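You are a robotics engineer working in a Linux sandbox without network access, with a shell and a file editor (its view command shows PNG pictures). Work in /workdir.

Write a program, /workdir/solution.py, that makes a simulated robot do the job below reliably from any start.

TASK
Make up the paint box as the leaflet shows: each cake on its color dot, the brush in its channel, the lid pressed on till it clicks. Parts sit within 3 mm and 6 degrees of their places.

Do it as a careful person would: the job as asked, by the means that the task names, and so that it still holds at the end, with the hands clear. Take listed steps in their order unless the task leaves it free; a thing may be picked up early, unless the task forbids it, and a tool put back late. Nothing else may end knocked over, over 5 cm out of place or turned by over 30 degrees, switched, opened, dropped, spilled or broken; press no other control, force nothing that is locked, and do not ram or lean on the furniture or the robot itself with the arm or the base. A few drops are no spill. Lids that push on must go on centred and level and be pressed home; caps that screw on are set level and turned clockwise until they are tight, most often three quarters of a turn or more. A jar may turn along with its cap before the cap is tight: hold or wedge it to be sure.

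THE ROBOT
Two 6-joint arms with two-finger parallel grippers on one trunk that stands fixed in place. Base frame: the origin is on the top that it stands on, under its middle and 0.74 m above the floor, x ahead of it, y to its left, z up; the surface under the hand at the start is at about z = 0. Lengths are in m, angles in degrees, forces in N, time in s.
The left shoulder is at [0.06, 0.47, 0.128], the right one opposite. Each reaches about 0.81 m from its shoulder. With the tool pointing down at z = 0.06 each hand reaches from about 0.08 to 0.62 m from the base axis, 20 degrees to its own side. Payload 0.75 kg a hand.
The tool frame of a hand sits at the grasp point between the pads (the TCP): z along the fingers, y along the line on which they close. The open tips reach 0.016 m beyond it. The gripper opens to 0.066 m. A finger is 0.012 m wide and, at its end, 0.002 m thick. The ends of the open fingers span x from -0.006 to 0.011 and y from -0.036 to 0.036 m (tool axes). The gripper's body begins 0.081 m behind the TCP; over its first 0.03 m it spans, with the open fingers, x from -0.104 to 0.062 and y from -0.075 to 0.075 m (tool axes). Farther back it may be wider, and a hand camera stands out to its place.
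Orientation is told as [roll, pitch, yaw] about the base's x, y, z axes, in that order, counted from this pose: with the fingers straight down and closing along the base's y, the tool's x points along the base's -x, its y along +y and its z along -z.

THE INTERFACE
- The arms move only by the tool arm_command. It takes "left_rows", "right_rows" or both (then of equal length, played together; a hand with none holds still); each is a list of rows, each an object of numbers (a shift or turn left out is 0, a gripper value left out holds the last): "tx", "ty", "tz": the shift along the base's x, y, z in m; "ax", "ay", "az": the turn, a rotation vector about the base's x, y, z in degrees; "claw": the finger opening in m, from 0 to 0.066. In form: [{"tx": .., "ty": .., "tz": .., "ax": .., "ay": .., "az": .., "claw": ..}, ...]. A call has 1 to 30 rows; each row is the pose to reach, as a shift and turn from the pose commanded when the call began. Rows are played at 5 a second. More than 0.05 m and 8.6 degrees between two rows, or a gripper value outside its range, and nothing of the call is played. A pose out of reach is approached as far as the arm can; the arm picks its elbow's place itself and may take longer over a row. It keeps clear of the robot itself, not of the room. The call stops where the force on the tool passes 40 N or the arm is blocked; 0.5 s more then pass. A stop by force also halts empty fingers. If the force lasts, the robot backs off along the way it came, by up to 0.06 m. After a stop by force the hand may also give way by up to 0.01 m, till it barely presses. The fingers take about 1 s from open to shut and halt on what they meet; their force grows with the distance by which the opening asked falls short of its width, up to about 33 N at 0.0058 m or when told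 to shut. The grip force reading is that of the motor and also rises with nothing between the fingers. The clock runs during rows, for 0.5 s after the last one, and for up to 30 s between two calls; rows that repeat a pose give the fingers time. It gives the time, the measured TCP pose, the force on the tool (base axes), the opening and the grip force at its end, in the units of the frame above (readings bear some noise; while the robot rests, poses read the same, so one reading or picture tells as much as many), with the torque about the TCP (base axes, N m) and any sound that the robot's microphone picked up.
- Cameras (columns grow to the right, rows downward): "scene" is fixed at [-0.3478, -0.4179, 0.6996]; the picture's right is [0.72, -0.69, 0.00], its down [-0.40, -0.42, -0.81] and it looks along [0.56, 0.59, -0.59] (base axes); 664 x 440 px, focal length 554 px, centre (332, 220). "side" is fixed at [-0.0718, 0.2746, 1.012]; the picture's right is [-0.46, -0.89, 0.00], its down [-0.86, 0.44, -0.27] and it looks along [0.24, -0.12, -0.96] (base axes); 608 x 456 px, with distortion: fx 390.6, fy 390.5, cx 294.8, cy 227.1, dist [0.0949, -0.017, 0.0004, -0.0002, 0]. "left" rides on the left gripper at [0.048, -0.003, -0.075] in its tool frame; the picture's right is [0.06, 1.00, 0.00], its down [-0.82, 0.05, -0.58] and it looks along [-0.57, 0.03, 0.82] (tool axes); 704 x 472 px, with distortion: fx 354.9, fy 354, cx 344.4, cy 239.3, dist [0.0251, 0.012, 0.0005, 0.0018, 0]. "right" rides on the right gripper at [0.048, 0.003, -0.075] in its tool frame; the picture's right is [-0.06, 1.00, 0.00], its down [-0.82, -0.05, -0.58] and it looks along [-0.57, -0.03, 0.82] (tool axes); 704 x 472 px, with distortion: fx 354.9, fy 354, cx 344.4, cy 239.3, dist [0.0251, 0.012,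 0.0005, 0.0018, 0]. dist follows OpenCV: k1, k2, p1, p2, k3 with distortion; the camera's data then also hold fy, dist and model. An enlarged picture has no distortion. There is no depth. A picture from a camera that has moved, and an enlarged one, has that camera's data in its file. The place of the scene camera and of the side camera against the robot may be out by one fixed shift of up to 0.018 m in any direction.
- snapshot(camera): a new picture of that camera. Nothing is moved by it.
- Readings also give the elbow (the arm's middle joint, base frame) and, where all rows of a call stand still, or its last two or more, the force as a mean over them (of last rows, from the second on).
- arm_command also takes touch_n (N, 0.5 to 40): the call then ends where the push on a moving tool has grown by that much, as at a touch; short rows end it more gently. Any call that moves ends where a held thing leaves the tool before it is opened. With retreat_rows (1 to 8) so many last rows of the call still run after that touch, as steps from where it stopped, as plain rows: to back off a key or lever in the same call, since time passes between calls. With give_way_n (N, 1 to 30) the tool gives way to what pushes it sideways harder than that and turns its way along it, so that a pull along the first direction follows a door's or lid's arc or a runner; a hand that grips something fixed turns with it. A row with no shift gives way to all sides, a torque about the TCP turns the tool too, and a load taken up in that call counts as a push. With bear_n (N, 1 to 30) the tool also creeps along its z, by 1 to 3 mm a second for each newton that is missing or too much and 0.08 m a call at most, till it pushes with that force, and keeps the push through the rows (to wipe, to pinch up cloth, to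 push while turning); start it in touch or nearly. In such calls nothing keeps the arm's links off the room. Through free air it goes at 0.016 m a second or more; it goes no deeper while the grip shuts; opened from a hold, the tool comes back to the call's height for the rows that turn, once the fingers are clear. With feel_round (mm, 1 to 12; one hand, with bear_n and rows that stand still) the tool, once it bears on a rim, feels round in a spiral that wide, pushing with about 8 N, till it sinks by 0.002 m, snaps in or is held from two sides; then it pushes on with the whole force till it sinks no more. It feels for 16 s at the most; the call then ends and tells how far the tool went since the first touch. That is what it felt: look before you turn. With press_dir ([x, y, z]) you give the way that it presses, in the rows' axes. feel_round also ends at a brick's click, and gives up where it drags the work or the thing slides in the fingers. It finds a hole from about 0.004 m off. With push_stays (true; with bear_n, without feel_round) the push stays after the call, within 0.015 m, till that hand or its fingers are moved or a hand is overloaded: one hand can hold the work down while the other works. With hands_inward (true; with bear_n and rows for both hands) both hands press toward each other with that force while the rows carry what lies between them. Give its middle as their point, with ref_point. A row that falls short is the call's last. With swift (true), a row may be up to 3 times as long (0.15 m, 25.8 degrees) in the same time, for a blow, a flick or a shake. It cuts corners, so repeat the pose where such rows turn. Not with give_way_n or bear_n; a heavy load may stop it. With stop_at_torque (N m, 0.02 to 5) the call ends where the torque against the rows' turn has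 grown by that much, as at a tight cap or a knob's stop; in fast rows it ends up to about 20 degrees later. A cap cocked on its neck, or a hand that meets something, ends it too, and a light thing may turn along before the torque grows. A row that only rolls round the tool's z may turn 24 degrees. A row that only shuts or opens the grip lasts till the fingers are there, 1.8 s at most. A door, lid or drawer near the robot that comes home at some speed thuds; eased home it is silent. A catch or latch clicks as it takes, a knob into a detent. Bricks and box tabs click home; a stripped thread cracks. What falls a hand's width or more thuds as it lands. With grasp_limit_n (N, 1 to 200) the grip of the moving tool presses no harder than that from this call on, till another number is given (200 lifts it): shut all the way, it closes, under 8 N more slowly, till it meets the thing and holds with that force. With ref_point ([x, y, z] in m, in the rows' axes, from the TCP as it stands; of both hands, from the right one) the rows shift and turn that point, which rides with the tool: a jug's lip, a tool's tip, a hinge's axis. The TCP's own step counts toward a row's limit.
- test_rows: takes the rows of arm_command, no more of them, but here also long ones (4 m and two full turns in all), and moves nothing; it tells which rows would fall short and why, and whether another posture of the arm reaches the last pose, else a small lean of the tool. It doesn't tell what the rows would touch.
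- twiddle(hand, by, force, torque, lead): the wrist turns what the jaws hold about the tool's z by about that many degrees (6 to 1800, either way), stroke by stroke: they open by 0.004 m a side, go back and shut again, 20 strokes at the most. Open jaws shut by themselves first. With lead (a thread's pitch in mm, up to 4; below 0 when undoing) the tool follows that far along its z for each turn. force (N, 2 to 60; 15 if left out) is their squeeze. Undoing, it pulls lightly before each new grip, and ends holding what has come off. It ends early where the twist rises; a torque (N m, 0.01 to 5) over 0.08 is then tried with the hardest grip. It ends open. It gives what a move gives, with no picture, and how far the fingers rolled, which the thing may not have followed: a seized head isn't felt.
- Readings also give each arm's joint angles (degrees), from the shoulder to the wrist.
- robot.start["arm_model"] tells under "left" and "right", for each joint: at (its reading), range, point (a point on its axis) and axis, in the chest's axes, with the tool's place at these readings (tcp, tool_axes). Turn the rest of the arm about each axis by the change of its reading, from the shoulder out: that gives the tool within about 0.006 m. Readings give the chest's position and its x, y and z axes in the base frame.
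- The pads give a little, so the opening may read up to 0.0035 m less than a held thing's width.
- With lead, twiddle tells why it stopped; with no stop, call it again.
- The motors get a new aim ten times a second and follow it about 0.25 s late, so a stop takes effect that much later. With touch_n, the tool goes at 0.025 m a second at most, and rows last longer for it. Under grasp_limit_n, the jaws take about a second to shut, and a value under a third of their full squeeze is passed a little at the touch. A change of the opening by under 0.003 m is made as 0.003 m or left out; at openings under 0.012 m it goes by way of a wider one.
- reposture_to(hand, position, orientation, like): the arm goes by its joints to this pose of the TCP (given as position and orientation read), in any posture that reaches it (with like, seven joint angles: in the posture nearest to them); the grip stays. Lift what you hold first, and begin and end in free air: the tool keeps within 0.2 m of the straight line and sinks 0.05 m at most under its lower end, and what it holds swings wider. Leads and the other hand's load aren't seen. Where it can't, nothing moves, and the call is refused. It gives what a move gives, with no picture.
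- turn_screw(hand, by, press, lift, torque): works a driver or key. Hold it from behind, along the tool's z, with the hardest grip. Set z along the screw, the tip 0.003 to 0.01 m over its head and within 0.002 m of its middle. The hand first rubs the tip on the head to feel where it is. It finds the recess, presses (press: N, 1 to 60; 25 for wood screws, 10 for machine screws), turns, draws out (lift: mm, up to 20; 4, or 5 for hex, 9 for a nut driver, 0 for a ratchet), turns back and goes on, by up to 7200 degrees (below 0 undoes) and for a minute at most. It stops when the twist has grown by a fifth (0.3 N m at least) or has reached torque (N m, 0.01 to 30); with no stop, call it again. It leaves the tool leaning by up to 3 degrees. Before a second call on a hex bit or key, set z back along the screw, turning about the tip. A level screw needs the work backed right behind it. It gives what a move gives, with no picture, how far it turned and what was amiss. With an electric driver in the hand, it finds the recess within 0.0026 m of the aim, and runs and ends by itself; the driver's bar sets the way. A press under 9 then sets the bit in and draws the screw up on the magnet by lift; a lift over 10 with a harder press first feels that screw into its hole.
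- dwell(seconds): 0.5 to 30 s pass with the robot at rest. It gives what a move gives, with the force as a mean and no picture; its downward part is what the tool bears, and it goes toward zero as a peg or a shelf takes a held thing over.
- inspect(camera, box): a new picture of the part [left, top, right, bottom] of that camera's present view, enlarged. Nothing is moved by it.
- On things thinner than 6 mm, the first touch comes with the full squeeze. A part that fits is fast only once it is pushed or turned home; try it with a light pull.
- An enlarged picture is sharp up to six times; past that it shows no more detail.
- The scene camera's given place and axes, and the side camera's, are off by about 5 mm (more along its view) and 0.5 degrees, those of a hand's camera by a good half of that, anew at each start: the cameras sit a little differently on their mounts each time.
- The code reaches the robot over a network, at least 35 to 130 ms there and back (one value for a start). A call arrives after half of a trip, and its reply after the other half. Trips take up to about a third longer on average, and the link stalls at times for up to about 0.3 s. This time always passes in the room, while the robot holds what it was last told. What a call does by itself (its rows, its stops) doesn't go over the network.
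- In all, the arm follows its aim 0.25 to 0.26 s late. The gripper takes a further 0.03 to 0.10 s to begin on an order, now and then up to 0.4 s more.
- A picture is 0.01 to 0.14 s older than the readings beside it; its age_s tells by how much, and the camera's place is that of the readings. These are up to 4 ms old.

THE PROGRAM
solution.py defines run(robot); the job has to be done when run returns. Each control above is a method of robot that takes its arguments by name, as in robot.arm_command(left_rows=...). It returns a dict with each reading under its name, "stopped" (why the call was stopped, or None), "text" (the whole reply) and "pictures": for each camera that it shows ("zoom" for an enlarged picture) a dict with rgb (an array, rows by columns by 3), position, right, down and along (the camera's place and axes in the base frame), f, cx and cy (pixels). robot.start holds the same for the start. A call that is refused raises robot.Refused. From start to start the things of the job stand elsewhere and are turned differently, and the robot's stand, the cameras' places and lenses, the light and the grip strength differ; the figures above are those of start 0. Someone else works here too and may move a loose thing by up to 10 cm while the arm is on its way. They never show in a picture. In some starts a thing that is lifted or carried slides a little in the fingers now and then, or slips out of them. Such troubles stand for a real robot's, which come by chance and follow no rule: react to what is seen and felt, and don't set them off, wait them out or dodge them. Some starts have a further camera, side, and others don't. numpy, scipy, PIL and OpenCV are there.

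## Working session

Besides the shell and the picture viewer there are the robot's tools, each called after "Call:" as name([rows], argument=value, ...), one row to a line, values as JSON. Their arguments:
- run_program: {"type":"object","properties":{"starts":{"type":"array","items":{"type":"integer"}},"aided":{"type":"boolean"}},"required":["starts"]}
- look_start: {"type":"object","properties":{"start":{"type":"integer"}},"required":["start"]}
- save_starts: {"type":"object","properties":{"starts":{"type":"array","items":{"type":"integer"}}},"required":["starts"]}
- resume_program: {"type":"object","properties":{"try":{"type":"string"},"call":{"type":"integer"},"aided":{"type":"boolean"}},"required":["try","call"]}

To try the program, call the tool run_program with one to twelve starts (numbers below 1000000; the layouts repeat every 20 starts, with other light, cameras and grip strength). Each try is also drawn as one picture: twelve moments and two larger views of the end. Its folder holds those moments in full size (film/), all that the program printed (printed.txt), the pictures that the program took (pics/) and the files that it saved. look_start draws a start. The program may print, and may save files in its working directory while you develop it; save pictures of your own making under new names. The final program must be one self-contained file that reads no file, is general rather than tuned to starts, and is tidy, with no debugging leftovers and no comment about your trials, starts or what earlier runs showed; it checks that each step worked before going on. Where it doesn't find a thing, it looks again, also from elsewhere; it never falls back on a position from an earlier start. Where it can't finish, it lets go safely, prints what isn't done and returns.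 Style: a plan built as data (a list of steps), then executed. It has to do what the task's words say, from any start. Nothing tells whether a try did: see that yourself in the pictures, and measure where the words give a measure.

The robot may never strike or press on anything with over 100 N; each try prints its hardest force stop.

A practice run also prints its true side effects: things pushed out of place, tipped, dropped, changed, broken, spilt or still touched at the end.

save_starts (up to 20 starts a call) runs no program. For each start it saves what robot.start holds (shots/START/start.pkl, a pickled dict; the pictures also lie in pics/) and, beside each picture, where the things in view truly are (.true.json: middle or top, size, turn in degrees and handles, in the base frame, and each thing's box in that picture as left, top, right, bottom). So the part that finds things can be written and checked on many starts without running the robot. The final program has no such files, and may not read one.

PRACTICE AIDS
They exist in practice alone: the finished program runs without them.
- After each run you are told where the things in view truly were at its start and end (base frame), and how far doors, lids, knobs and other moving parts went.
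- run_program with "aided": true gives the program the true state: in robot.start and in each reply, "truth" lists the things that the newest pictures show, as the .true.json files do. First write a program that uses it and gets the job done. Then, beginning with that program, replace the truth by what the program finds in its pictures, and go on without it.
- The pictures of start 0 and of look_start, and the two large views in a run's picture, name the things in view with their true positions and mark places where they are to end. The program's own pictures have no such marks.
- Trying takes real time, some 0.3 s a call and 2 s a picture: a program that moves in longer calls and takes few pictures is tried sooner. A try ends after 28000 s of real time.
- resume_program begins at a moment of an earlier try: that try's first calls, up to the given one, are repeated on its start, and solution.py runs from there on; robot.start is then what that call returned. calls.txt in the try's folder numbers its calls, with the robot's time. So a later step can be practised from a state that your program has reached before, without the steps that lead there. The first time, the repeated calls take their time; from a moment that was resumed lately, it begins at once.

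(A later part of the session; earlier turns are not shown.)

```bash
cd /workdir && cat src/h_cakes.py src/k_plan.py
```

```text
# ------------------------------------------------------------------ placing the cakes

CARRY = 52.0            # height of the fingertips while a part is carried
SQUEEZE = 25            # N
TILT = (12.0, 8.0)      # of a cake as it goes into its well: about its length and about its width
INSET = 2.6             # of its low corner from the well's walls


def take(bench, name, grasp, width, spare, squeeze=SQUEEZE):
    """Come down on a part and close the fingers.  Returns the tip's pose as they closed."""
    arm = bench.active
    for rise in (0, 2, 4):
        arm.go(moved(grasp, Z * 15), claw=width + spare)
        arm.settle(grasp, 1.8)
        arm.lower(moved(grasp, Z * rise))
        arm.settle(grasp, 1.5, tries=2)
        say("  grasp off", gap(grasp, arm.tip), "lean", lean_of(grasp), "reach", norm((grasp[:3, 3] - arm.pivots[0])[:2]))
        if arm.off(grasp)[2] > -2.4:
            break
        arm.go(moved(grasp, Z * 32))
    tip = arm.tip
    opening = arm.grip(0, grasp_limit_n=squeeze)
    say("  held", opening)
    if not width - 4 < opening < width + 2.5:
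        arm.grip(width + spare)
        raise Trouble(f"the fingers closed to {opening:.0f} mm on the {name}")
    return tip


def study_cake(bench, colour):
    """Look closely at a cake.  Returns a grasp for it, with the hand drawn back from there."""
    arm, place = bench.active, bench.cakes[colour][:3, 3]
    choices = [((yaw / 180) ** 2 + (norm(lean) / 15) ** 2, viewing(place, 75, yaw, lean))
               for yaw in range(-150, 181, 30) for lean in ((0, 0, 0), Y * -15, Y * -25, Y * 15, X * 15, X * -15)]
    travel(arm, best_pose(arm, choices, WIDE, bench.boxes(colour), room=10), bench.boxes(), hold=2, claw=WIDE)
    blob = bench.see_cake(arm, colour, [bench.sightings.pop(colour)] if colour in bench.sightings else [])
    if blob is None:
        bench.misread.append((colour, place))
    for _ in range(3):
        if blob is None:
            bench.search(colour, place)
            raise Trouble(f"the {colour} cake wasn't at its place any more")
        cake, grasp = bench.cakes[colour], approach_cake(bench, colour)
        blob = bench.see_cake(arm, colour, [blob], known=True)
        fresh = bench.cakes[colour]
        if blob is not None and alike(cake, fresh, 4, 8):
            return fresh @ frame(rotation=np.diag(np.sign(np.diag(cake[:3, :3].T @ fresh[:3, :3])))) @ inv(cake) @ grasp
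    raise Trouble(f"the pictures of the {colour} cake don't agree")


def approach_cake(bench, colour):
    """Choose a grasp for a cake and go to just short of it."""
    arm, cake = bench.active, bench.cakes[colour]
    present = arm.tip
    choices = [(cost + (norm(gap(pose, present)[3:]) / 400) ** 2, pose) for cost, pose in cake_grasps(cake)]
    grasp = best_pose(arm, choices, lambda pose: 2 * CAKE_HALF[np.abs(pose[:3, 1] @ cake[:3, :3]).argmax()] + 11,
                      bench.boxes(colour), (0, 15, 38), room=2.5)
    travel(arm, backed(grasp, 38), bench.boxes(), hold=2)
    return grasp


def lift_cake(bench, colour, grasp):
    arm, cake = bench.active, bench.cakes[colour]
    axis = np.abs(grasp[:3, 1] @ cake[:3, :3]).argmax()
    grip = inv(take(bench, f"{colour} cake", grasp, 2 * CAKE_HALF[axis], 11)) @ cake
    bench.held = colour, moved(grip, -Y * grip[1, 3], spin_onto(grip[:3, axis], Y * np.sign(grip[1, axis])))
    arm.go(backed(grasp, 12), moved(backed(grasp, 25), Z * max(CARRY - 20 - grasp[2, 3], 10)))
    check_grip(bench)


def check_grip(bench, view=None):
    """See how the held cake sits between the fingers."""
    arm, (colour, grip) = bench.active, bench.held
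    found, share = held_cake(view or arm.look(carry(arm.tip, grip[:3, 3]), 26), colour, grip)
    say("  grip", found[:3, 3], gap(found, grip), share)
    if arm.opening < 9 or share < 0.35:
        raise Trouble(f"the {colour} cake isn't seen between the fingers")
    bench.held = colour, found


def seat_pose(bench):
    """The tip pose that has the held cake seated in its well; None if this arm or grip won't do."""
    arm, (colour, grip) = bench.active, bench.held
    seat = bench.case @ well(colour)
    tips = [seat @ frame(rotation=np.diag(flip)) @ inv(grip)
            for flip in ((1, 1, 1), (-1, -1, 1), (1, -1, -1), (-1, 1, -1))]
    tip = max(tips, key=lambda tip: -2 * tip[2, 2] + arm.side * tip[1, 0])
    lowest = carry(inv(bench.case) @ tip, [(-5, 0, 0), (5, 0, 0)])[:, 2].min()
    within_reach = arm is bench.by_nearness(seat[:3, 3])[0] or arm.reaches(seat, -25)
    if within_reach and abs(grip[1, 0]) > 0.998 and lean_of(tip) < 20 and RIM - 0.5 < lowest < RIM + 5:
        return tip
    return None


def set_down(bench):
    """Lay the held cake flat on a free part of the board, near the arm that is to seat it."""
    arm, (colour, grip) = bench.active, bench.held
    taker = bench.by_nearness((bench.case @ well(colour))[:3, 3])[0]
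    things = bench.boxes(colour, "table", "board")
    outline = np.array([*itertools.product((-23, -11, 0, 11, 23), (-10, 0, 10), (-6, 6))])
    alike_part = {"red": (bench.part("brush"), BRUSH_HALF + 14),
                  "purple": (bench.part("lid") @ frame(LABEL), np.r_[LABEL_HALF, 0] + 20)}
    things += [alike_part[colour]] if colour in alike_part else []
    by_ends = abs(grip[1, 0]) > 0.9 and abs(grip[2, 2]) > 0.9
    spots = []
    for x, y, yaw in itertools.product(range(-90, 91, 4), range(-280, 281, 10), (0, 90)):
        spot = bench.board @ frame((x, y, BOARD / 2 + CAKE_HALF[2]), turn(Z * yaw))
        if arm.reaches(spot) and not arm.reaches(spot, 260 - REACH):
            room = min(box_distance(carry(spot, outline), *box).min() for box in things)
            stretch = max(0, *(norm((spot[:3, 3] - each.pivots[0])[:2]) - 480 for each in (arm, taker)))
            if room > (3 if by_ends else 20):
                spots.append((9 / room + min(stretch / 60, 2) + 2 * (not taker.reaches(spot))
                              + norm(gap(spot, arm.tip)[:2]) / 900, spot))
    chosen, choices = [], []
    for cost, spot in sorted(spots, key=lambda each: each[0]):
        if len(chosen) < 5 and all(norm(gap(spot, other)[:2]) > 40 for other in chosen):
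            chosen.append(spot)
            choices += [(cost + extra, tip) for extra, tip in layings(spot, grip)]
    boxes = bench.boxes(colour)
    tip = best_pose(arm, choices, arm.opening + 11, boxes, (0, 20, 38), room=2)
    say("  set down", (tip @ grip)[:3, 3], "lean", lean_of(tip), "tilt", tilt_of(tip @ grip))
    travel(arm, moved(tip, Z * 36), boxes, carry(grip, SIGNS * CAKE_HALF))
    arm.go(moved(tip, Z * 22), hold=2)
    check_grip(bench)
    arm.lower(moved(tip, Z * -0.5))
    say("  down", arm.off(tip))
    let_go(bench, 11)
    arm.go(backed(tip, 15), backed(tip, 40))


def let_go(bench, spare):
    """Open the fingers, and note where that leaves the held part."""
    arm, (name, grip) = bench.active, bench.held
    bench.note(name, arm.tip @ grip)
    bench.held = None
    arm.grip(arm.opening + spare)


def seat_cake(bench):
    """Dip one corner of the held cake into its well, slide it home against the walls and let go."""
    arm, (colour, grip) = bench.active, bench.held
    seat = well(colour)
    drift = gap(bench.case, bench.board @ LAID_OUT["case"])
    toward = np.array([1 if drift[0] < -2 else -1, arm.side])
    low = np.r_[toward, -1] * CAKE_HALF
    tilt = turn(Y * toward[0] * TILT[1]) @ turn(X * -toward[1] * TILT[0])

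    def dipped(inset, height):
        """The tip pose with the cake's low corner so far inside the well's corner and over the rim."""
        corner = np.r_[seat[:2, 3] + toward * (WELL_HALF - inset), RIM + height]
        return bench.case @ frame(corner, tilt) @ frame(-low) @ inv(bench.case @ seat) @ level

    def state():
        """The low corner's two insets and its height."""
        corner = carry(inv(bench.case) @ arm.tip, point)
        return np.r_[WELL_HALF - toward * (corner[:2] - seat[:2, 3]), corner[2] - RIM]

    level = seat_pose(bench)
    travel(arm, dipped(INSET, 30), bench.boxes(colour), carry(grip, SIGNS * CAKE_HALF))
    for _ in range(3):
        arm.go(dipped(INSET, 15), hold=2)
        view = arm.look(carry(bench.case, seat[:3, 3] - X * 7), 48)
        check_grip(bench, view)
        bench.follow_case(view, [(view.tip @ bench.held[1], CAKE_HALF)])
        level = seat_pose(bench)
        if level is None:
            return
        point = carry(inv(level) @ bench.case @ seat, low)
        say("  hover", toward, state())
        arm.settle(dipped(INSET, 0), 1.5, point, 2)
        arm.inch(dipped(INSET, 4), point)
        arm.settle(dipped(INSET, 0), 0.9, point)
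        say("  near", state())
        for depth in (3.4, 4, 5.5):
            arm.inch(dipped(INSET, -depth), point, touching=True, rows=3)
            say("  dipped", state(), arm.reply[arm.name + "_wrist_force"])
            if state()[2] < -2:
                break
        if state()[2] < -2 and slide(arm, dipped, lambda: state()[:2], point, 0.3):
            let_go(bench, 5.5)
            arm.go(moved(arm.tip, Z * 14))
            arm.go(dipped(INSET, 32), hold=2, claw=WIDE)
            return
        arm.go(moved(arm.tip, Z * 12), dipped(INSET, 28))


def slide(arm, pose_at, gaps, point, enough):
    """Slide a held part sideways till two gaps read closed, leading by more wherever it lags."""
    beyond = np.full(2, 0.8 - enough)
    for _ in range(5):
        arm.inch(pose_at(-beyond, 0), point, sink=False, touching=True)
        say("  slid", gaps(), arm.reply[arm.name + "_wrist_force"])
        if gaps().max() < enough:
            return True
        beyond = np.where(gaps() < enough, 0.2 - gaps(), beyond + np.minimum(gaps() - enough, 1.5))
    return False


def place_cake(bench, colour):
    """Bring a cake into its well, by way of the board if it needs another grip or the other arm."""
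    seat = bench.case @ well(colour)
    taker = bench.by_nearness(seat[:3, 3])[0]
    for _ in range(6):
        if colour not in bench.filled and colour not in bench.cakes:
            bench.search(colour)
        if colour in bench.cakes and alike(bench.cakes[colour], seat, 8, 25):
            bench.use(taker)
            bench.check_seat(colour, at_hand=False)
        if colour in bench.filled:
            return
        cake = bench.cakes[colour]
        bench.use(taker if taker.reaches(cake) else bench.by_nearness(cake[:3, 3])[0])
        say(colour, bench.active.name, cake[:3, 3])
        grasp = study_cake(bench, colour)
        for _ in range(3):
            lift_cake(bench, colour, grasp)
            if seat_pose(bench) is not None:
                seat_cake(bench)
            if bench.held:
                set_down(bench)
                break
            if bench.check_seat(colour):
                return
            grasp = approach_cake(bench, colour)
    raise Trouble(f"the {colour} cake won't go into its well")


def check_cakes(bench):
    """See from above that every cake is still in its well, and put right any that isn't."""
    view = bench.find_case()
    for colour in [colour for colour in bench.filled if not shows_cake(bench.in_case(view), colour, bench.filled)]:
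        say("  doubt", colour)
        bench.cakes[colour] = bench.case @ bench.filled.pop(colour)
    bench.scan(view)
    heights = {colour: pose[2, 3] for colour, pose in bench.cakes.items()}
    for colour in sorted(COLOURS, key=lambda colour: -heights.get(colour, 0)):     # one may lie on another
        place_cake(bench, colour)


# ------------------------------------------------------------------ recovering

def put_back(bench):
    """Lay the held brush or lid where it was taken from."""
    arm, (name, grip) = bench.active, bench.held
    tip = bench.parts[name] @ inv(grip)
    travel(arm, moved(tip, Z * 30), bench.boxes(name))
    arm.go(moved(tip, Z * 15))
    arm.lower(tip)
    let_go(bench, 9)


def put_down_here(bench):
    """Lower the held part till it touches, and let go."""
    arm = bench.active
    with contextlib.suppress(Trouble):
        arm.go(moved(arm.tip, Z * (BOARD + 4 - arm.tip[2, 3])), pace=8, touch_n=5)
    let_go(bench, 9)


def rise(arm):
    """Lift the hand out of whatever it is near."""
    for way in (Z, -arm.tip[:3, 2]):
        with contextlib.suppress(Trouble):
            if arm.tip[2, 3] < CARRY - 8:
                arm.go(moved(arm.tip, way * (CARRY - arm.tip[2, 3])), pace=14)


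def recover(bench):
    """After trouble, get the fingers empty and clear of the work, and see where the case is."""
    arm = bench.active
    if bench.held and arm.grip(arm.claw) > 5:
        rise(arm)
        with contextlib.suppress(Trouble):
            (set_down if bench.held[0] in COLOURS else put_back)(bench)
    if bench.held and arm.grip(arm.claw) > 5:
        put_down_here(bench)
    if bench.held:
        name, grip = bench.held
        fallen = arm.tip @ grip
        bench.note(name, frame((*fallen[:2, 3], BOARD + CAKE_HALF[2]), turn(Z * heading(fallen[:3, 0]))))
        bench.held = None
    for arm in bench.arms.values():
        rise(arm)
    if len(bench.open_views) == len(bench.arms):
        bench.find_case()


def withdraw(bench):
    """Take both hands well clear of the box."""
    for arm in bench.arms.values():
        bench.park(arm)


# ------------------------------------------------------------------ the plan

Step = collections.namedtuple("Step", "what action arguments tries needed")

# The cakes go in from both ends toward the middle.  One that fails is tried again when all are checked.
PLAN = [
    Step("calibrate the left arm", Bench.calibrate, ["left"], 3, True),
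    Step("look over the left half", Bench.survey, ["left"], 2, False),
    Step("calibrate the right arm", Bench.calibrate, ["right"], 3, True),
    Step("look over the right half", Bench.survey, ["right"], 2, False),
    Step("find the brush", Bench.find_part, ["brush"], 1, False),
    Step("find the lid", Bench.find_part, ["lid"], 1, False),
    *[Step(f"put the {colour} cake on its dot", place_cake, [colour], 4, False)
      for colour in COLOURS[:4] + COLOURS[:3:-1]],
    Step("have every cake on its dot", check_cakes, [], 5, True),
    *[Step("lay the brush in its channel", place_brush, [], 6, True),
      Step("have every cake on its dot", check_cakes, [], 5, True)] * 2,
    Step("press the lid on till it clicks", close_lid, [], 8, True),
    Step("take the hands clear", withdraw, [], 3, True),
]


def attempt(bench, step, troubles):
    """Carry out a step, recovering and trying again after trouble.  Returns whether it was done."""
    for _ in range(step.tries):
        try:
            step.action(bench, *step.arguments)
            return True
        except troubles as trouble:
            print(f"Trying to {step.what}: {trouble}")
            say("TROUBLE", step.what, trouble)
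        with contextlib.suppress(*troubles):
            recover(bench)
    return False


def run(robot):
    bench = Bench(robot)
    troubles = (Trouble, robot.Refused, ValueError, cv2.error)
    for number, step in enumerate(PLAN):
        if not attempt(bench, step, troubles) and step.needed:
            with contextlib.suppress(*troubles):
                withdraw(bench)
            print("Not done:", "; ".join(dict.fromkeys(left.what for left in PLAN[number:-1] or [step])))
            return
    print("Done: the cakes and the brush are in, and the lid has clicked shut.")
```

```bash
cd /workdir && cat src/c_arm.py
```

```text
# ------------------------------------------------------------------ arms

USED = [0, 1, 3, 4, 5, 6]                               # the six joints among the seven readings
TIP = frame((3.45, 0.0, 16.3))                          # middle between the fingertips, from the TCP
PLAY = np.array([0.19, 1.0, 0.42, 0.09, 0.2, 0.13])     # half of each joint's friction dead band
OFFSET_SPREAD = np.r_[[1.5] * 5, 2.5, [0.15] * 2, [0.4] * 2, [1.2] * 3, [0.3] * 3]
WIDE = 66.0
SWING = 75.6                                            # how far the first joint may turn toward the trunk
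REACH = 565.0                                           # from a shoulder, with the fingers pointing down


def fine_step(rates, error):
    """The step of the shoulder's lift and of the wrist that makes good an error in place and in yaw."""
    step = np.zeros(6)
    step[[1, 3, 4, 5]] = np.linalg.solve(rates[np.ix_((0, 1, 2, 5), (1, 3, 4, 5))], np.take(error, (0, 1, 2, 5)))
    return step


class Arm:
    """One arm: calibrated kinematics, and moves that make up for the joints' friction.

    Poses are those of the tip frame: the tool's axes, set between the ends of the fingers.
    """

    def __init__(self, robot, name):
        self.robot, self.name = robot, name
        self.side = 1 if name == "left" else -1
        start = robot.start
        model = start["arm_model"][name]
        chest = frame(np.array(start["chest position"]) * 1000, np.array(start["chest axes"]).T)
        self.rest = np.array(model["at"])[USED]
        lowest, highest = np.array(model["range"])[USED].T
        self.lowest = np.maximum(lowest, (-180, -180, 25, -180, 8, -180))
        self.highest = np.r_[SWING + 6, highest[1:]]    # poses are planned with a margin to these
        self.pivots = carry(chest, np.array(model["point"])[USED] * 1000)
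        self.axes = unit(np.array(model["axis"])[USED] @ chest[:3, :3].T)
        tool_axes = turn(turn_vector(chest[:3, :3] @ np.array(model["tool_axes"]).T))
        self.home = frame(carry(chest, np.array(model["tcp"]) * 1000), tool_axes)
        picture = start["pictures"][name]
        self.lens = picture["f"], np.array([picture["cx"], picture["cy"]])
        self.frame_size = np.array(picture["rgb"].shape[1::-1])
        self.mount = inv(self.home @ TIP) @ camera_pose(picture)        # the camera in the tip frame
        self.balance = np.ones(3)                       # the gains that undo the camera's colour cast
        self.offsets = np.zeros(len(OFFSET_SPREAD))     # joint zeros, sag, and the hand's seat
        self.base = np.eye(4)
        self.joints = self.rest.copy()
        self.aim = self.rest.copy()                     # the joint angles that were last asked for
        self.lead = np.zeros(6)                         # aim less reading, midway in the dead band
        self.opening = self.claw = WIDE
        self.reply = start
        self.clicked = False                            # set by a click heard during a move

    # -- kinematics

    def chain(self, joints):
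        """The TCP by the nominal model, with the joints' axes and pivots."""
        rotation, shift, axes, pivots = np.eye(3), np.zeros(3), [], []
        for axis, pivot, change in zip(self.axes, self.pivots, joints - self.rest):
            axes.append(rotation @ axis)
            pivots.append(rotation @ pivot + shift)
            rotation = rotation @ turn(axis * change)
            shift = pivots[-1] - rotation @ pivot
        return frame(shift, rotation) @ self.home, np.array(axes), np.array(pivots)

    def tip_at(self, joints, offsets=None):
        """Where the fingertips truly are at these joint readings."""
        offsets = self.offsets if offsets is None else offsets
        tcp, axes, pivots = self.chain(joints)
        masses = np.array([pivots[1] + pivots[2], pivots[2] + pivots[4], pivots[4] + tcp[:3, 3]]) / 2
        levers = np.array([masses[min(j - 1, 2):].sum(0) - (3 - min(j - 1, 2)) * pivots[j]
                           for j in range(1, 5)])
        loads = 0.0075 * (axes[1:5, 1] * levers[:, 0] - axes[1:5, 0] * levers[:, 1])
        bent = joints + offsets[:6] + np.r_[0, offsets[6:10] * loads, 0]
        return self.base @ self.chain(bent)[0] @ TIP @ nudge(offsets[10:])

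    def rates(self, joints, point=None):
        """Shift of a point of the hand, and turn, for one degree of each joint."""
        tcp, axes, pivots = self.chain(joints)
        point = tcp[:3, 3] if point is None else point
        return np.r_[np.radians(np.cross(axes, point - pivots).T), axes.T]

    def true_rates(self, point=(0, 0, 0)):
        """The same by the calibrated model, at the present posture, for a point in the tip frame."""
        now = self.tip @ frame(point)
        return np.array([gap(self.tip_at(self.joints + step) @ frame(point), now) for step in np.eye(6) / 10]).T * 10

    def joints_for(self, goal, seed, model=None):
        """Joint readings that bring the tip (or `model`) to the goal; None if there are none."""
        joints = np.array(seed, float)
        for _ in range(40):
            now = (model or self.tip_at)(joints)
            error = gap(goal, now)
            if np.abs(error).max() < 0.005:
                return joints
            step = np.linalg.lstsq(self.rates(joints, now[:3, 3]), error, rcond=1e-5)[0]
            joints += step / max(1.0, np.abs(step).max() / 20)
        return None

    def posture(self, goal, margin=7):
        """The elbow-up posture for a tip pose, if it lies within the joints' ranges by a margin."""
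        bearing = heading(goal[:3, 3] - self.pivots[0]) - heading(self.home[:3, 3] - self.pivots[0])
        seed = np.array([self.rest[0] + bearing * self.axes[0, 2], 15, 90, 0, 75, 0])
        error = gap(goal, self.chain(seed)[0])
        seed[5] = error[5] * np.sign(self.axes[5, 2])
        joints = self.joints_for(goal, seed)
        if joints is None:
            return None
        joints[5] = (joints[5] + 180) % 360 - 180
        return joints if ((joints > self.lowest + margin) & (joints < self.highest - margin)).all() else None

    def within_swing(self, joints):
        """The same place of the tip with the first joint kept to its swing; the hand leans instead."""
        if joints[0] <= SWING:
            return joints
        goal, joints = self.tip_at(joints), np.r_[SWING, joints[1:]]
        for _ in range(3):
            joints += fine_step(self.rates(joints, goal[:3, 3]), gap(goal, self.tip_at(joints)))
        return joints

    def reaches(self, pose, extra=0.0):
        return norm((pose[:3, 3] - self.pivots[0])[:2]) < REACH + extra

    @property
    def tip(self):
        return self.tip_at(self.joints)

    # -- readings

    def read(self):
        """Take in the last reply; its reading of the TCP is finer than those of the joints."""
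        told = {key: self.reply[f"{self.name}_{key}"]
                for key in ("position", "orientation", "joint angles", "gripper_width")}
        roll, pitch, yaw = told["orientation"]
        tcp = frame(np.array(told["position"]) * 1000, turn(Z * yaw) @ turn(Y * pitch) @ turn(X * roll) @ DOWN)
        rough = np.array(told["joint angles"])[USED]
        fine = self.joints_for(tcp, rough, lambda joints: self.chain(joints)[0])
        self.joints = rough if fine is None else fine
        self.opening = told["gripper_width"] * 1000

    def look(self, points=None, margin=0.0):
        """A picture, enlarged to the given points and so many mm round them."""
        low, high = np.zeros(2), self.frame_size.astype(float)
        if points is not None:
            local = carry(inv(self.tip @ self.mount), np.atleast_2d(points))
            depth = np.maximum(local[:, 2:], 20)
            pixels = local[:, :2] / depth * self.lens[0] + self.lens[1]
            rim = margin * self.lens[0] / depth
            first, last = (pixels - rim).min(0), (pixels + rim).max(0)
            span = self.frame_size * np.clip(((last - first) / self.frame_size).max(), 0.18, 1)
            low = np.clip((first + last - span) / 2, 0, self.frame_size - span)
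            high = low + span
        box = [int(round(value)) for value in (*low, *high)]
        picture = self.robot.inspect(camera=self.name, box=box)["pictures"]["zoom"]
        tip = self.tip
        return View(picture, self.joints.copy(), tip @ self.mount, tip, self.opening, self.balance)

    # -- moves

    def play(self, aims, claw=None, **options):
        """Play rows given as joint aims.  Returns why they were cut short, if they were."""
        if claw is not None:
            self.claw = float(np.clip(claw, 0, WIDE))
        steps = []
        for last, aim in zip([self.aim, *aims], aims):
            stride = gap(self.chain(aim)[0], self.chain(last)[0])
            count = max(1, math.ceil(norm(stride[:3]) / 46), math.ceil(norm(stride[3:]) / 8.2))
            steps += [last + (aim - last) * (k + 1) / count for k in range(count)]
        for first in range(0, len(steps), 21):
            part = steps[first:first + 21]
            self.reply = self.robot.arm_command(**{self.name + "_rows": self.rows(part)}, **options)
            self.read()
            self.clicked |= bool(re.search(r"heard:.*(snap|click)", self.reply["text"]))
            cut = self.reply["stopped"] or ("out of reach" in self.reply["text"] and "out of reach")
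            if cut:
                self.aim = self.joints + self.lead * ("now the measured one" not in self.reply["text"])
                return cut
            self.aim = part[-1].copy()
        return None

    def rows(self, aims):
        """Joint aims as rows of a command; their turns may pass half a circle."""
        origin, rows, spin = self.chain(self.aim)[0], [], np.zeros(3)
        for aim in aims:
            step = gap(self.chain(aim)[0], origin)
            spin = min(step[3:], step[3:] - 360 * unit(step[3:]), key=lambda each: norm(each - spin))
            values = *(step[:3] / 1000), *spin, self.claw / 1000
            rows.append(dict(zip(("tx", "ty", "tz", "ax", "ay", "az", "claw"), map(float, values))))
        return rows

    def permits(self, path, skip=0):
        """Whether the robot would follow a joint path, bar its first rows, without meeting itself."""
        aims = [joints + self.lead for joints in path[::-1][::len(path) // 29 + 1][::-1]]
        try:
            text = self.robot.test_rows(**{self.name + "_rows": self.rows(aims)})["text"]
        except self.robot.Refused:
            return False
        short = re.search(r"fall short: row ([\d, ]+)", text)
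        return "short" not in text or bool(short) and max(map(int, re.findall(r"\d+", short[1]))) <= skip

    def allows(self, *goals):
        """Whether the arm can take these tip poses, with some room to its own base."""
        nearer = [moved(goal, 8 * unit((self.pivots[0] - goal[:3, 3]) * (1, 1, 0))) for goal in goals]
        path = [self.posture(goal) for goal in goals]
        if any(joints is None for joints in path):
            return False
        path += [joints for joints in map(self.posture, nearer) if joints is not None]
        return self.permits([*np.linspace(self.joints, path[0], 6)[1:-1], *path], skip=4)

    def steer(self, path, hold=1, touching=False, **options):
        """Take the joints along a path: each aim leads by the dead band, and rests in its middle."""
        aims, last, ways = [], self.joints, np.zeros(6)
        for joints in path:
            ways = np.where(np.abs(joints - last) > 1e-3, np.sign(joints - last), ways)
            aims.append(np.where(ways == 0, self.aim, joints + self.lead + ways * PLAY))
            last = joints
        cut = self.play([*aims, *[aims[-1]] * hold, aims[-1] - ways * PLAY], **options)
        if not cut and not touching:
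            self.lead = np.where(ways == 0, self.lead, self.aim - self.joints)
        return cut

    def route(self, goals, pace):
        """Joint path along straight lines through tip poses; the wrist turns the way that is open."""
        path, pose, joints = [], self.tip, self.joints
        for goal in goals:
            end = self.posture(goal, 1.5)
            if end is None:
                raise Trouble(f"the {self.name} hand can't reach {goal[:3, 3].round()}")
            step = gap(goal, pose)
            count = math.ceil(max(norm(step[:3]) / pace, norm(step[3:]) / 6, 1,
                                  np.abs(end - joints).max() / 6.5))
            first = joints
            for share in np.arange(1, count + 1) / count:
                between = first + (end - first) * share
                target = frame(pose[:3, 3] + step[:3] * share, self.tip_at(between)[:3, :3])
                joints = self.joints_for(target, between)
                joints = between if joints is None else joints
                path.append(self.within_swing(joints))
            pose = goal
        return path

    def go(self, *goals, pace=28.0, hold=1, **options):
        """Move through tip poses, to within a few mm."""
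        stopped = self.steer(self.route(goals, pace), hold=hold, **options)
        if stopped:
            raise Trouble(f"the {self.name} hand was stopped: {stopped}")

    def inch(self, goal, point=(0, 0, 0), sink=True, touching=False, rows=2):
        """A short move that takes `point` of the hand to its place at the goal, or just over it.

        Friction makes the large joints unfit for small steps to and fro, so the shoulder
        only ever lowers the hand and the wrist does the rest.
        """
        tip, rates = self.tip, self.true_rates(point)
        error = np.r_[carry(goal, point) - carry(tip, point), gap(goal, tip)[3:]]
        step = fine_step(rates, error)
        if not sink or step[1] * rates[2, 1] > -0.3:
            step[1], step[3:] = 0, np.linalg.solve(rates[(0, 1, 5), 3:], error[[0, 1, 5]])
        step[np.abs(step) < 0.05] = 0
        if self.steer([self.joints + step * (k + 1) / rows for k in range(rows)], touching=touching):
            raise Trouble(f"the {self.name} hand met something: {self.reply['stopped']}")

    def above(self, goal, height):
        """The pose over a goal from which inching down ends with the goal's lean."""
        joints = self.posture(goal, 0)
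        if joints is None:
            return moved(goal, Z * height)
        rates = self.rates(joints, goal[:3, 3])
        return moved(goal, Z * height, rates[3:] @ fine_step(rates, np.r_[Z * height, 0, 0, 0]))

    def off(self, goal, point=(0, 0, 0)):
        """Where `point` of the hand is, counted from its place at the goal."""
        return carry(self.tip, point) - carry(goal, point)

    def settle(self, goal, within, point=(0, 0, 0), tries=3):
        """Bring `point` of the hand over its place at the goal."""
        for _ in range(tries):
            if norm(self.off(goal, point)[:2]) > within:
                self.inch(goal, point, sink=False, rows=1)

    def lower(self, goal, point=(0, 0, 0), within=1.0):
        """Come straight down to a tip pose, in steps that get shorter."""
        for _ in range(5):
            height = self.off(goal, point)[2]
            if height < 1.1:
                break
            self.inch(moved(goal, Z * (0.3 * height if height > 5 else 0.2)), point, touching=height < 5)
            if self.off(goal, point)[2] > 2:
                self.settle(goal, 1.5 * within, point, 1)

    def grip(self, opening, **options):
        self.play([self.aim] * 3, claw=opening, **options)
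        return self.opening
```

```bash
cd /workdir && cat src/g_bench.py src/f_room.py
```

```text
# ------------------------------------------------------------------ the bench

# How the kit is laid out on its board: this tells where to look first and what to keep clear of.
LAID_OUT = {"case": frame((-25, 0, BOARD / 2)), "brush": frame((-95, 0, 17.0)), "lid": frame((66, 0, 21.5))}
RESTS, REST_HALF = [frame((-95, y, 10.5)) for y in (-45, 45)], np.array([11.0, 5.0, 6.0])
TO_LID_MIDDLE = frame(-Z * LID_HALF[2])
AREA = np.array([*itertools.product(range(-240, 181, 20), range(-440, 441, 20), [5.0])])    # where cakes may lie


class Bench:
    """The two arms, and what is known of the things before them."""

    def __init__(self, robot):
        self.arms = {name: Arm(robot, name) for name in ("left", "right")}
        self.active = None          # the arm that is at work
        self.held = None            # the name of the part in its fingers, and its pose in the tip frame
        self.case = self.board = None
        self.parts = {}             # brush and lid: their poses
        self.cakes = {}             # the loose cakes' poses, by colour
        self.sightings = {}         # the patches in which they were last seen
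        self.misread = []           # colours and places that turned out not to be cakes
        self.filled = {}            # the seated cakes' poses in the case, by colour
        self.shut = False           # whether the lid has clicked
        self.unseen = np.ones(len(AREA))
        self.open_views = {}        # for each arm, a whole picture with the fingers open

    # -- the room

    def part(self, name):
        return self.parts.get(name, self.board @ LAID_OUT[name])

    def note(self, name, pose):
        (self.cakes if name in COLOURS else self.parts)[name] = pose

    def boxes(self, *without):
        """Everything that the hand has to keep clear of, as poses and half sizes."""
        board = self.board
        boxes = {
            "table": (frame((0, 0, -500)), np.array([2000, 2000, 500.0])),
            "board": (board, BOARD_HALF),
            "leaflet": (board @ frame((130, 0, -BOARD / 2), turn(Y * 26.5)) @ frame((200, 0, 0)),
                        np.array([200, 900, 400.0])),
            "clutter": (board @ frame((0, -640, 0)), np.array([300, 260, 52.0])),
            "case": (self.case, np.r_[WALL_HALF + 1, RIM]),
            "lid": (self.part("lid") @ TO_LID_MIDDLE, LID_HALF),
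            "brush": (self.part("brush"), BRUSH_HALF),
            **{number: (board @ rest, REST_HALF) for number, rest in enumerate(RESTS)},
            **{name: (frame(arm.pivots[0] * (1, 1, 0)), np.array([90, 90, 50.0])) for name, arm in self.arms.items()},
            **{colour: (pose, CAKE_HALF) for colour, pose in self.cakes.items()},
            **{colour: (self.case @ pose, CAKE_HALF) for colour, pose in self.filled.items()},
        }
        return [box for name, box in boxes.items() if name not in without]

    def floors_at(self, place):
        """The heights at which a cake may rest near a place, the highest last."""
        if box_distance(place[None], self.case, np.r_[CASE_HALF, 99])[0] < 15:
            return np.array([0, FLOOR, RIM, FLOOR + 2 * CAKE_HALF[2]]) + BOARD
        if box_distance(place[None], self.part("lid"), LID_HALF + Z * 99)[0] < 15:
            return np.array([0, BOARD, BOARD + 2 * LID_HALF[2]])
        return np.array([0, BOARD])

    def by_nearness(self, place):
        """Both arms, the one nearer to a place first."""
        return sorted(self.arms.values(), key=lambda arm: norm((place - arm.pivots[0])[:2]))

    def park(self, arm):
        goal = hand_pose((230, arm.side * 370, 200))
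        if self.board is None:
            arm.go(goal)
        else:
            travel(arm, goal, self.boxes(), claw=WIDE)

    def use(self, arm):
        """Give this arm the bench to itself."""
        if self.active is not arm:
            for other in self.arms.values():
                if other is not arm:
                    self.park(other)
            self.active = arm
        return arm

    def view_from(self, arm, pose, points=None, margin=0.0):
        travel(self.use(arm), pose, self.boxes(), hold=2, claw=WIDE)
        return arm.look(points, margin)

    def overviews(self, place):
        """Views of a place from above, then of its surroundings, by either arm."""
        for shift in (0 * X, X * 60, X * -60, Y * 90, Y * -90):
            for arm in map(self.use, self.by_nearness(place)):
                poses = (viewing(place + shift, distance, 0, Y * lean + X * -arm.side * roll)
                         for distance in (130, 170) for lean in (0, -10, -20, 15) for roll in (0, 15))
                for pose in poses:
                    if clearance([pose], WIDE, self.boxes()) > 8 and arm.allows(pose):
                        yield self.view_from(arm, pose)
                        break

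    # -- the case, the brush and the lid

    def calibrate(self, name):
        """Find the case, and fit the arm's kinematics and its camera's seat to pictures of it."""
        arm = self.use(self.arms[name])
        side = arm.side
        for x, y in ((250, 130), (210, 60), (290, 180), (170, 150)):
            arm.go(hand_pose((x, side * y, 190)), hold=2)
            views = [arm.look()]
            if dots := find_dots(views[0]):
                break
        else:
            raise Trouble("the case wasn't found")
        case = case_from_dots(views[0], dots)
        target = np.array([case[0, 3] + 7, side * np.clip(side * case[1, 3] + 40, 50, 120), 12])
        for distance, yaw, lean, shift in (
                (70, 0, (0, 0, 0), 0), (80, 80, (0, 0, 0), -20), (130, 0, (0, 14, 0), 10),
                (110, -45, (0, -14, 0), 10), (120, -90, (-20, 0, 0), 0), (110, -90, (12, 0, 0), 40),
                (50, -90, (0, 0, 0), 40)):
            goal = viewing(target + Y * side * shift, distance, side * yaw, np.multiply(lean, (side, 1, 1)))
            if arm.posture(goal) is not None:
                arm.go(goal, hold=2)
                views.append(arm.look())
        fingers = fit_fingers(arm, views)
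        case, error = fit_arm(arm, views, case)
        say(arm.name, "calibrated", fingers, error)
        if fingers < 0.5 or error > 1.5:
            raise Trouble(f"the {arm.name} arm's pictures of the case don't agree")
        if self.case is None:
            self.case, self.board = case, case @ inv(LAID_OUT["case"])
        arm.base, arm.balance = self.case @ inv(case) @ arm.base, colour_balance(views, case)
        self.open_views[name] = views[0]

    def screens(self):
        """The loose things that may hide some of the case."""
        return [(self.part("brush"), BRUSH_HALF + 1), *((pose, CAKE_HALF + 1) for pose in self.cakes.values())]

    def follow_case(self, view, others=()):
        """Bring the case's pose up to date from a view; it slides easily."""
        case, share = fit_case(view, self.case, self.filled, [*others, *self.screens()])
        say("  case", gap(case, self.case), share)
        if share < 0.55:
            raise Trouble("the case isn't where it was")
        self.case = case

    def find_case(self):
        """Look at the whole case from above.  Returns that view."""
        for view in self.overviews(self.case[:3, 3]):
            case, share = fit_case(view, self.case, self.filled, self.screens())
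            if share < 0.8:
                case, share = best_fit([(case, share), spot_case(view, self.filled)])
            say("  find case", gap(case, self.case), share)
            if share > 0.6:
                self.case = case
                return view
        raise Trouble("the case wasn't found")

    def find_part(self, name):
        """Look for the brush or the lid.  Returns the view in which it was found."""
        for count, view in enumerate(self.overviews(self.part(name)[:3, 3])):
            pose, share = {"brush": spot_brush, "lid": spot_lid}[name](view)
            say("  find", name, None if pose is None else gap(pose, np.eye(4)), share)
            if share > max(0.8 - 0.05 * count, 0.6) and abs(pose[2, 1]) < 0.2:
                self.parts[name] = pose
                return view
        raise Trouble(f"the {name} wasn't found")

    # -- looking for cakes

    def scan(self, view):
        """Note the loose cakes that a view shows."""
        for colour in set(COLOURS) - set(self.filled):
            for blob in find_blobs(view, colour):
                x, y, _ = carry(inv(self.board), blob.place)
                if -280 < x < 215 and abs(y) < 560:
                    on_case = box_distance(blob.place[None], self.case, np.r_[CASE_HALF, 99])[0] < 0
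                    misses = sum(colour == other and norm(blob.place - place) < 15 for other, place in self.misread)
                    blob.merit = self.fit_with(blob, colour)[1] + min(blob.sharpness, 15) / 60 - 0.4 * misses \
                        - 0.3 * (on_case and colour == "white") - max(abs(y) - 380, 0) / 400
                    if blob.merit > (self.sightings[colour].merit if colour in self.sightings else 0.6):
                        self.sightings[colour], self.cakes[colour] = blob, blob.pose

    def sweep(self, arm, interest):
        """Views of an arm's half of the bench, each covering as much of interest as there is left."""
        cells = carry(self.board, AREA)
        poses = [hand_pose((x, self.board[1, 3] + arm.side * y, 205), arm.side * yaw, Y * lean)
                 for x, y, yaw, lean in itertools.product(range(190, 400, 40), range(60, 420, 70),
                                                          (0, 60, -60, 120, -120), (0, 15))]
        local = np.array([carry(inv(pose), cells) for pose in poses])
        view = self.open_views[arm.name]
        sights = view.shows(carry(view.tip, local.reshape(-1, 3)), 28).reshape(len(poses), -1)
        sights &= norm(local - arm.mount[:3, 3], axis=2) < 400
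        interest = interest * (arm.side * AREA[:, 1] > -40)
        for _ in poses:
            gains = sights @ interest
            best = gains.argmax()
            if gains[best] < 1:
                return
            if clearance([poses[best]], WIDE, self.boxes()) > 10 and self.use(arm).allows(poses[best]):
                yield self.view_from(arm, poses[best])
                interest = interest * (1 - 0.9 * sights[best])
                self.unseen *= 1 - 0.9 * sights[best]
            sights[best] = False

    def survey(self, name):
        on_board = np.exp(-(box_distance(AREA, np.eye(4), BOARD_HALF).clip(0) / 50) ** 2)
        for view in itertools.islice(self.sweep(self.arms[name], on_board), 4):
            self.scan(view)

    def search(self, colour, near=None):
        """Look round till the cake shows: near a place, where no picture has been yet, then anywhere."""
        self.forget(colour)
        arms, rounds = list(self.arms.values()), [(self.unseen, 3), (np.ones(len(AREA)), 7)]
        if near is not None:
            arms = self.by_nearness(near)
            distances = norm((carry(self.board, AREA) - near)[:, :2], axis=1)
            rounds.insert(0, (4 * np.exp(-(distances / 80) ** 2), 3))
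        for (interest, count), arm in itertools.product(rounds, arms):
            for view in itertools.islice(self.sweep(arm, interest), count):
                self.scan(view)
                if colour in self.cakes:
                    return
        self.misread.clear()
        raise Trouble(f"the {colour} cake wasn't found")

    def forget(self, colour):
        self.sightings.pop(colour, None)
        self.cakes.pop(colour, None)

    def see_cake(self, arm, colour, earlier, known=False):
        """Fit the cake to a fresh close picture, together with earlier patches that still hold."""
        place = self.cakes[colour][:3, 3]
        view = arm.look(place, 42)
        for height, trim in ((BOARD + 4, 1), (place[2], DOT_RADIUS + 0.5), (BOARD + 22, DOT_RADIUS + 0.5)):
            blobs = [blob for blob in find_blobs(view, colour, height, trim) if norm((blob.place - place)[:2]) < 40]
            if blobs:
                break
        nearest = min(blobs, key=lambda blob: norm(blob.place - place), default=None)
        fits = [(None, 0.0)]
        for blob in [blob for blob in blobs if norm(blob.place - nearest.place) < 12]:
            fits.append(self.fit_with(blob, colour, earlier))
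        if known and best_fit(fits)[1] < 0.6:
            fits += [self.fit_with(blob, colour, earlier) for blob in blob_by_edges(view, self.cakes[colour], colour)]
        blob, score = best_fit(fits)
        say("  see", colour, blob and blob.pose[:3, 3], "tilt", blob and tilt_of(blob.pose), "score", [fit[1] for fit in fits[1:]])
        if score < 0.5:
            return None
        self.cakes[colour] = blob.pose
        return blob

    def fit_with(self, blob, colour, earlier=()):
        """Give a patch its cake's pose, with the help of earlier patches if they agree.  Returns it and the score."""
        floors = self.floors_at(blob.place)
        fit = fit_cake([*earlier, blob], colour, floors)
        blob.pose, score = best_fit([fit, fit_cake([blob], colour, floors)]) if earlier and fit[1] < 0.65 else fit
        return blob, score

    def in_case(self, view):
        """A view with the camera's pose told in the case's frame."""
        view = copy.copy(view)
        view.eye = inv(self.case) @ view.eye
        return view

    def check_seat(self, colour, at_hand=True):
        """Look at a well along the case and across it.  Returns whether its cake lies flat in it."""
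        arm, views = self.active, []
        self.filled.pop(colour, None)
        for bearing in (-90 * arm.side, 0):
            seat = self.case @ well(colour)
            self.cakes[colour] = seat
            if views or not at_hand:
                poses = [((yaw / 30) ** 2 + (lean / 20) ** 2,
                          viewing(seat[:3, 3], 45, bearing + yaw, X * -arm.side * lean))
                         for yaw in (0, 30, -30, 180) for lean in (0, 12, 24)]
                travel(arm, best_pose(arm, poses, WIDE, self.boxes(), room=8), self.boxes(), hold=2, claw=WIDE)
            view = arm.look(seat[:3, 3] - X * 7, 48)
            self.follow_case(view, [(seat, CAKE_HALF + 2)])
            views.append(self.in_case(view))
        others = [(pose, CAKE_HALF) for pose in self.filled.values()]
        fits = []
        for x, y in itertools.product((0, -1, 1), repeat=2):
            tilt = turn(np.array([14 * y, -9 * x, 0]) / (1 + abs(x * y)))       # flat, or caught on a wall
            guess = well(colour) @ frame((2 * x, 2 * y, 2.5 * bool(x or y)), tilt)
            fits.append(track(views, lambda v, p: cake_top_edges(v, p, colour, others), guess,
                              [1, 1, 1, 2, 2, 1.5], (2, 1.2, 0.7, 0.5), 4))
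        pose, share = best_fit(fits)
        off = gap(pose, well(colour))
        say("  SEATED?", colour, off, share)
        if share < (0.55 if any(top_is_tinted(view, pose, colour) for view in views) else 0.85):
            self.forget(colour)
            raise Trouble(f"the {colour} cake isn't seen at its well")
        self.cakes[colour] = self.case @ pose
        if np.abs(off[:3]).max() < 1.5 and tilt_of(pose) < 6.5:
            self.forget(colour)
            self.filled[colour] = frame(well(colour)[:3, 3] + off[:3] * (1, 1, 0), turn(Z * off[5]))
        return colour in self.filled


# ------------------------------------------------------------------ keeping clear

BOARD_HALF = np.array([110.0, 300.0, BOARD / 2])


def hand_points(opening):
    """Points on the hand's outside, in the tip frame."""
    fingers = [(x, side * (opening / 2 + y), -up)
               for up in (0, 4, 8, 13, 20, 28, 38, 50, 62, 75) for side in (-1, 1)
               for x in (-5 - 0.33 * up, 0, 5 + 0.2 * up) for y in (0.09 * up, 1.5 + 0.45 * up)]
    body = itertools.product((-107, -50, 0, 59), (-75, 0, 75), (-97, -127))
    camera = itertools.product((30, 62), (-22, 22), (-84,))
    wrist = itertools.product((-45, 45), (-45, 45), (-170, -220))
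    return np.array([*fingers, *body, *camera, *wrist], float)


def clearance(tips, opening, boxes, load=None):
    """The least room that the hand has at some poses; its upper parts are given a wider berth."""
    points = hand_points(opening)
    points = points if load is None else np.vstack([points, load])
    berth = np.tile(0.06 * np.clip(-points[:, 2], 0, 100), len(tips))
    points = np.vstack([carry(tip, points) for tip in tips])
    return min((box_distance(points, *box) - berth).min() for box in boxes)


def backed(pose, distance):
    """A tip pose drawn back along the fingers."""
    return pose @ frame((0, 0, -distance))


def lean_of(tip):
    return angle(-tip[:3, 2], Z)


def gate(arm, pose, height, room):
    """A pose above this one, drawn away from the leaflet, the trunk and the shoulder by up to `room`."""
    place = np.array([np.clip(pose[0, 3], 130 + room, 460 - room), pose[1, 3], height])
    outward = (place - arm.pivots[0]) * (1, 1, 0)
    return frame(place + unit(outward) * (np.clip(norm(outward), 190 + room, 640 - room) - norm(outward)), pose[:3, :3])


def travel(arm, goal, boxes, load=None, **options):
    """Go to a pose by the first of several routes that keeps clear of the room and of the robot."""
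    start, routes = arm.tip, []
    wanted = min(9, *(clearance([pose], arm.opening, boxes, load) - 2 for pose in (start, goal)))
    for rise, room in ((0, 0), (25, 0), (40, 70), (70, 100), (110, 120), (160, 130)):
        gates = [gate(arm, pose, max(start[2, 3], goal[2, 3]) + rise, room) for pose in (start, goal)]
        stops = [pose for pose in gates if rise and arm.posture(pose) is not None] + [goal]
        path = arm.route(stops, 20)
        spare = clearance([arm.tip_at(joints) for joints in path], arm.opening, boxes, load) - wanted
        if spare > -4 and arm.permits(path):
            routes.append((spare, stops))
            if spare >= 0:
                break
    if not routes:
        raise Trouble(f"the {arm.name} hand has no clear way to {goal[:3, 3].round()}")
    arm.go(*max(routes, key=lambda route: route[0])[1], **options)


def best_pose(arm, choices, opening, boxes, depths=(0,), room=3.0, onward=lambda pose: ()):
    """The cheapest of some (cost, tip pose) that the arm can take, and go onward from.

    Lack of room, at the pose and drawn back by the `depths`, counts as a cost too.
    """
    best = (math.inf, None)
    for cost, pose in sorted(choices, key=lambda choice: choice[0]):
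        if cost >= best[0]:
            break
        tips = [backed(pose, depth) for depth in depths]
        width = opening(pose) if callable(opening) else opening
        cost += max(room - clearance(tips, width, boxes), 0) ** 2
        if cost < best[0] and arm.allows(*tips[::-1], *onward(pose)):
            best = cost, pose
    if best[1] is None:
        raise Trouble(f"the {arm.name} hand can't get there")
    return best[1]


def cake_grasps(cake):
    """Ways to take a cake, with their costs.  Best is by its ends, square to its top."""
    for axis, sign in itertools.product(range(3), (-1, 1)):
        closing = cake[:3, axis] * sign
        slope = math.degrees(math.asin(np.clip(closing[2], -1, 1)))
        if abs(slope) > 50:
            continue
        level = unit(closing * (1, 1, 0))
        for skew, roll in itertools.product((0, -8, 8, -16, 16, -24, 24), range(-45, 46, 5)):
            tip = hand_pose(cake[:3, 3], heading(level) - 90, np.cross(level, Z) * (slope + skew))
            tip = tip @ frame(rotation=turn(Y * roll))
            up = cake[:3, np.abs(cake[2, :3] * (np.arange(3) != axis)).argmax()]
            up = up * np.sign(up[2])
            askew = angle(-tip[:3, 2], cake[:3, 2] * np.sign(cake[2, 2]))
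            if axis == 0 and askew < 18:
                cost = (askew / 8) ** 2 / 2
            elif tilt_of(cake) < 58:
                cost = 4.0 + (askew / 40) ** 2
            else:
                cost = 4.0 + (askew / 40) ** 2 + 30 * (abs(closing @ cake[:3, 2]) > 0.9)
            cost += (skew / 9) ** 2 + (lean_of(tip) / 28) ** 2
            half, corner = np.abs(up @ cake[:3, :3]) @ CAKE_HALF, 4 * abs(up @ tip[:3, 0])
            yield cost, moved(tip, up * max(6 - half + corner, -0.5))
            if half > 7:                                # a standing cake can also be taken by its top
                yield cost + 2, moved(tip, up * (half - 7 + corner))


def layings(spot, grip):
    """Ways to lay a held cake on a spot, with their costs.  Let go at a tilt, it falls flat."""
    for flip, yaw, roll in itertools.product((0, 180), (0, 180), range(-60, 61, 5)):
        flat = spot @ frame(rotation=turn(Z * yaw) @ turn(X * flip)) @ inv(grip)
        tip = moved(flat, spin=flat[:3, 1] * roll)
        cake = tip @ grip
        tip[:3, 3] += spot[:3, 3] + Z * (depth_below(cake) - CAKE_HALF[2]) - cake[:3, 3]
        if lean_of(tip) < 52:
            yield (roll / 22) ** 2 + (lean_of(tip) / 30) ** 2 + 0.1 * tip[0, 0], tip
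```

```bash
cd /workdir && cat mont.py; awk '$2>490 && $2<1200 && $4!="arm_command" && $4!="test_rows" {printf "%s(%s) ", $1,$2}' runs/034_start134/calls.txt; echo; ls runs/034_start134/pics | grep png | tr '\n' ' '
```

```text
import cv2,sys,numpy as np
def mont(files,out,cols=3,size=(664,440),label=True):
    ims=[]
    for f in files:
        im=cv2.imread(f) if isinstance(f,str) else f
        im=cv2.resize(im,size,interpolation=cv2.INTER_AREA if im.shape[1]>size[0] else cv2.INTER_CUBIC)
        if label and isinstance(f,str): cv2.putText(im,f.split('/')[-1][:-4],(3,14),0,0.5,(0,255,255),1)
        ims.append(im)
    while len(ims)%cols: ims.append(ims[0]*0)
    cv2.imwrite(out,np.vstack([np.hstack(ims[i:i+cols]) for i in range(0,len(ims),cols)]))
if __name__=='__main__':
    cols=int(sys.argv[2]); w=int(sys.argv[3])
    mont(sys.argv[4:],sys.argv[1],cols,(w,w*2//3))
382(490.9) 386(495.9) 392(499.8) 428(508.8) 441(528.1) 449(535.6) 484(546.7) 498(568.6) 506(576.5) 556(590.1) 562(598.2) 573(618.1) 581(625.9) 633(640.6) 641(650.9) 652(670.7) 658(677.1) 670(684.6) 676(692.5) 682(703.5) 693(716.0) 697(720.9) 703(728.7) 707(733.9) 715(744.1) 719(748.9) 725(757.0) 731(764.1) 737(771.8) 742(781.2) 754(797.1) 758(802.1) 764(810.2) 768(814.7) 775(824.1) 779(827.9) 788(840.0) 792(844.8) 798(852.1) 802(855.8) 809(864.9) 814(871.5) 828(891.6) 832(893.6) 838(901.4) 842(907.4) 851(918.7) 855(923.6) 859(926.3) 867(934.2) 915(947.4) 921(955.3) 932(976.0) 936(977.8) 943(986.6) 965(994.5) 972(1003.8) 983(1022.7) 987(1024.6) 994(1033.3) 1014(1047.3) 1021(1056.5) 1033(1079.0) 1037(1080.8) 1044(1089.6) 1063(1103.8) 1071(1114.2) 1083(1137.0) 1087(1138.9) 1094(1147.9) 1116(1159.3) 1122(1167.1) 1129(1177.1) 1140(1192.0) 1144(1194.2) 
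000_left.png 000_right.png 000_scene.png 000_side.png 003_zoom.png 006_zoom.png 008_zoom.png 011_zoom.png 013_zoom.png 016_zoom.png 018_zoom.png 020_zoom.png 026_zoom.png 030_zoom.png 035_zoom.png 040_zoom.png 045_zoom.png 047_zoom.png 050_zoom.png 052_zoom.png 055_zoom.png 057_zoom.png 060_zoom.png 062_zoom.png 067_zoom.png 071_zoom.png 076_zoom.png 081_zoom.png 088_zoom.png 092_zoom.png 097_zoom.png 101_zoom.png 1020_zoom.png 1027_zoom.png 1038_zoom.png 1042_zoom.png 1049_zoom.png 1070_zoom.png 1077_zoom.png 1089_zoom.png 108_zoom.png 1093_zoom.png 1100_zoom.png 1120_zoom.png 1128_zoom.png 113_zoom.png 1140_zoom.png 1144_zoom.png 1151_zoom.png 1173_zoom.png 1180_zoom.png 1187_zoom.png 1198_zoom.png 1202_zoom.png 1208_zoom.png 1212_zoom.png 1221_zoom.png 1226_zoom.png 122_zoom.png 1232_zoom.png 1236_zoom.png 1240_zoom.png 1247_zoom.png 1251_zoom.png 1263_zoom.png 1267_zoom.png 1271_zoom.png 1275_zoom.png 1279_zoom.png 127_zoom.png 1283_zoom.png 1287_zoom.png 1295_zoom.png 1299_zoom.png 1314_zoom.png 1325_zoom.png 133_zoom.png 138_zoom.png 144_zoom.png 150_zoom.png 163_zoom.png 167_zoom.png 175_zoom.png 179_zoom.png 189_zoom.png 194_zoom.png 198_zoom.png 202_zoom.png 209_zoom.png 214_zoom.png 225_zoom.png 235_zoom.png 240_zoom.png 246_zoom.png 250_zoom.png 256_zoom.png 262_zoom.png 269_zoom.png 273_zoom.png 279_zoom.png 285_zoom.png 297_zoom.png 301_zoom.png 307_zoom.png 311_zoom.png 320_zoom.png 324_zoom.png 328_zoom.png 333_zoom.png 340_zoom.png 345_zoom.png 358_zoom.png 362_zoom.png 370_zoom.png 374_zoom.png 386_zoom.png 390_zoom.png 394_zoom.png 398_zoom.png 404_zoom.png 410_zoom.png 423_zoom.png 428_zoom.png 434_zoom.png 470_zoom.png 484_zoom.png 492_zoom.png 527_zoom.png 542_zoom.png 550_zoom.png 601_zoom.png 607_zoom.png 619_zoom.png 627_zoom.png 679_zoom.png 688_zoom.png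 699_zoom.png 705_zoom.png 718_zoom.png 724_zoom.png 730_zoom.png 741_zoom.png 746_zoom.png 752_zoom.png 756_zoom.png 764_zoom.png 768_zoom.png 774_zoom.png 781_zoom.png 787_zoom.png 792_zoom.png 804_zoom.png 808_zoom.png 815_zoom.png 819_zoom.png 826_zoom.png 830_zoom.png 839_zoom.png 843_zoom.png 850_zoom.png 854_zoom.png 861_zoom.png 866_zoom.png 880_zoom.png 884_zoom.png 891_zoom.png 895_zoom.png 904_zoom.png 908_zoom.png 912_zoom.png 920_zoom.png 969_zoom.png 975_zoom.png 986_zoom.png 990_zoom.png 997_zoom.png 
```

```bash
cd /workdir/runs/034_start134/pics && python3 ../../../mont.py /tmp/m.png 4 400 428_zoom.png 434_zoom.png 470_zoom.png 484_zoom.png 492_zoom.png 527_zoom.png 542_zoom.png 550_zoom.png 601_zoom.png 607_zoom.png 619_zoom.png 627_zoom.png 912_zoom.png 920_zoom.png 969_zoom.png 997_zoom.png 1049_zoom.png 1100_zoom.png 1151_zoom.png 1173_zoom.png
```

```text
(no output)
```

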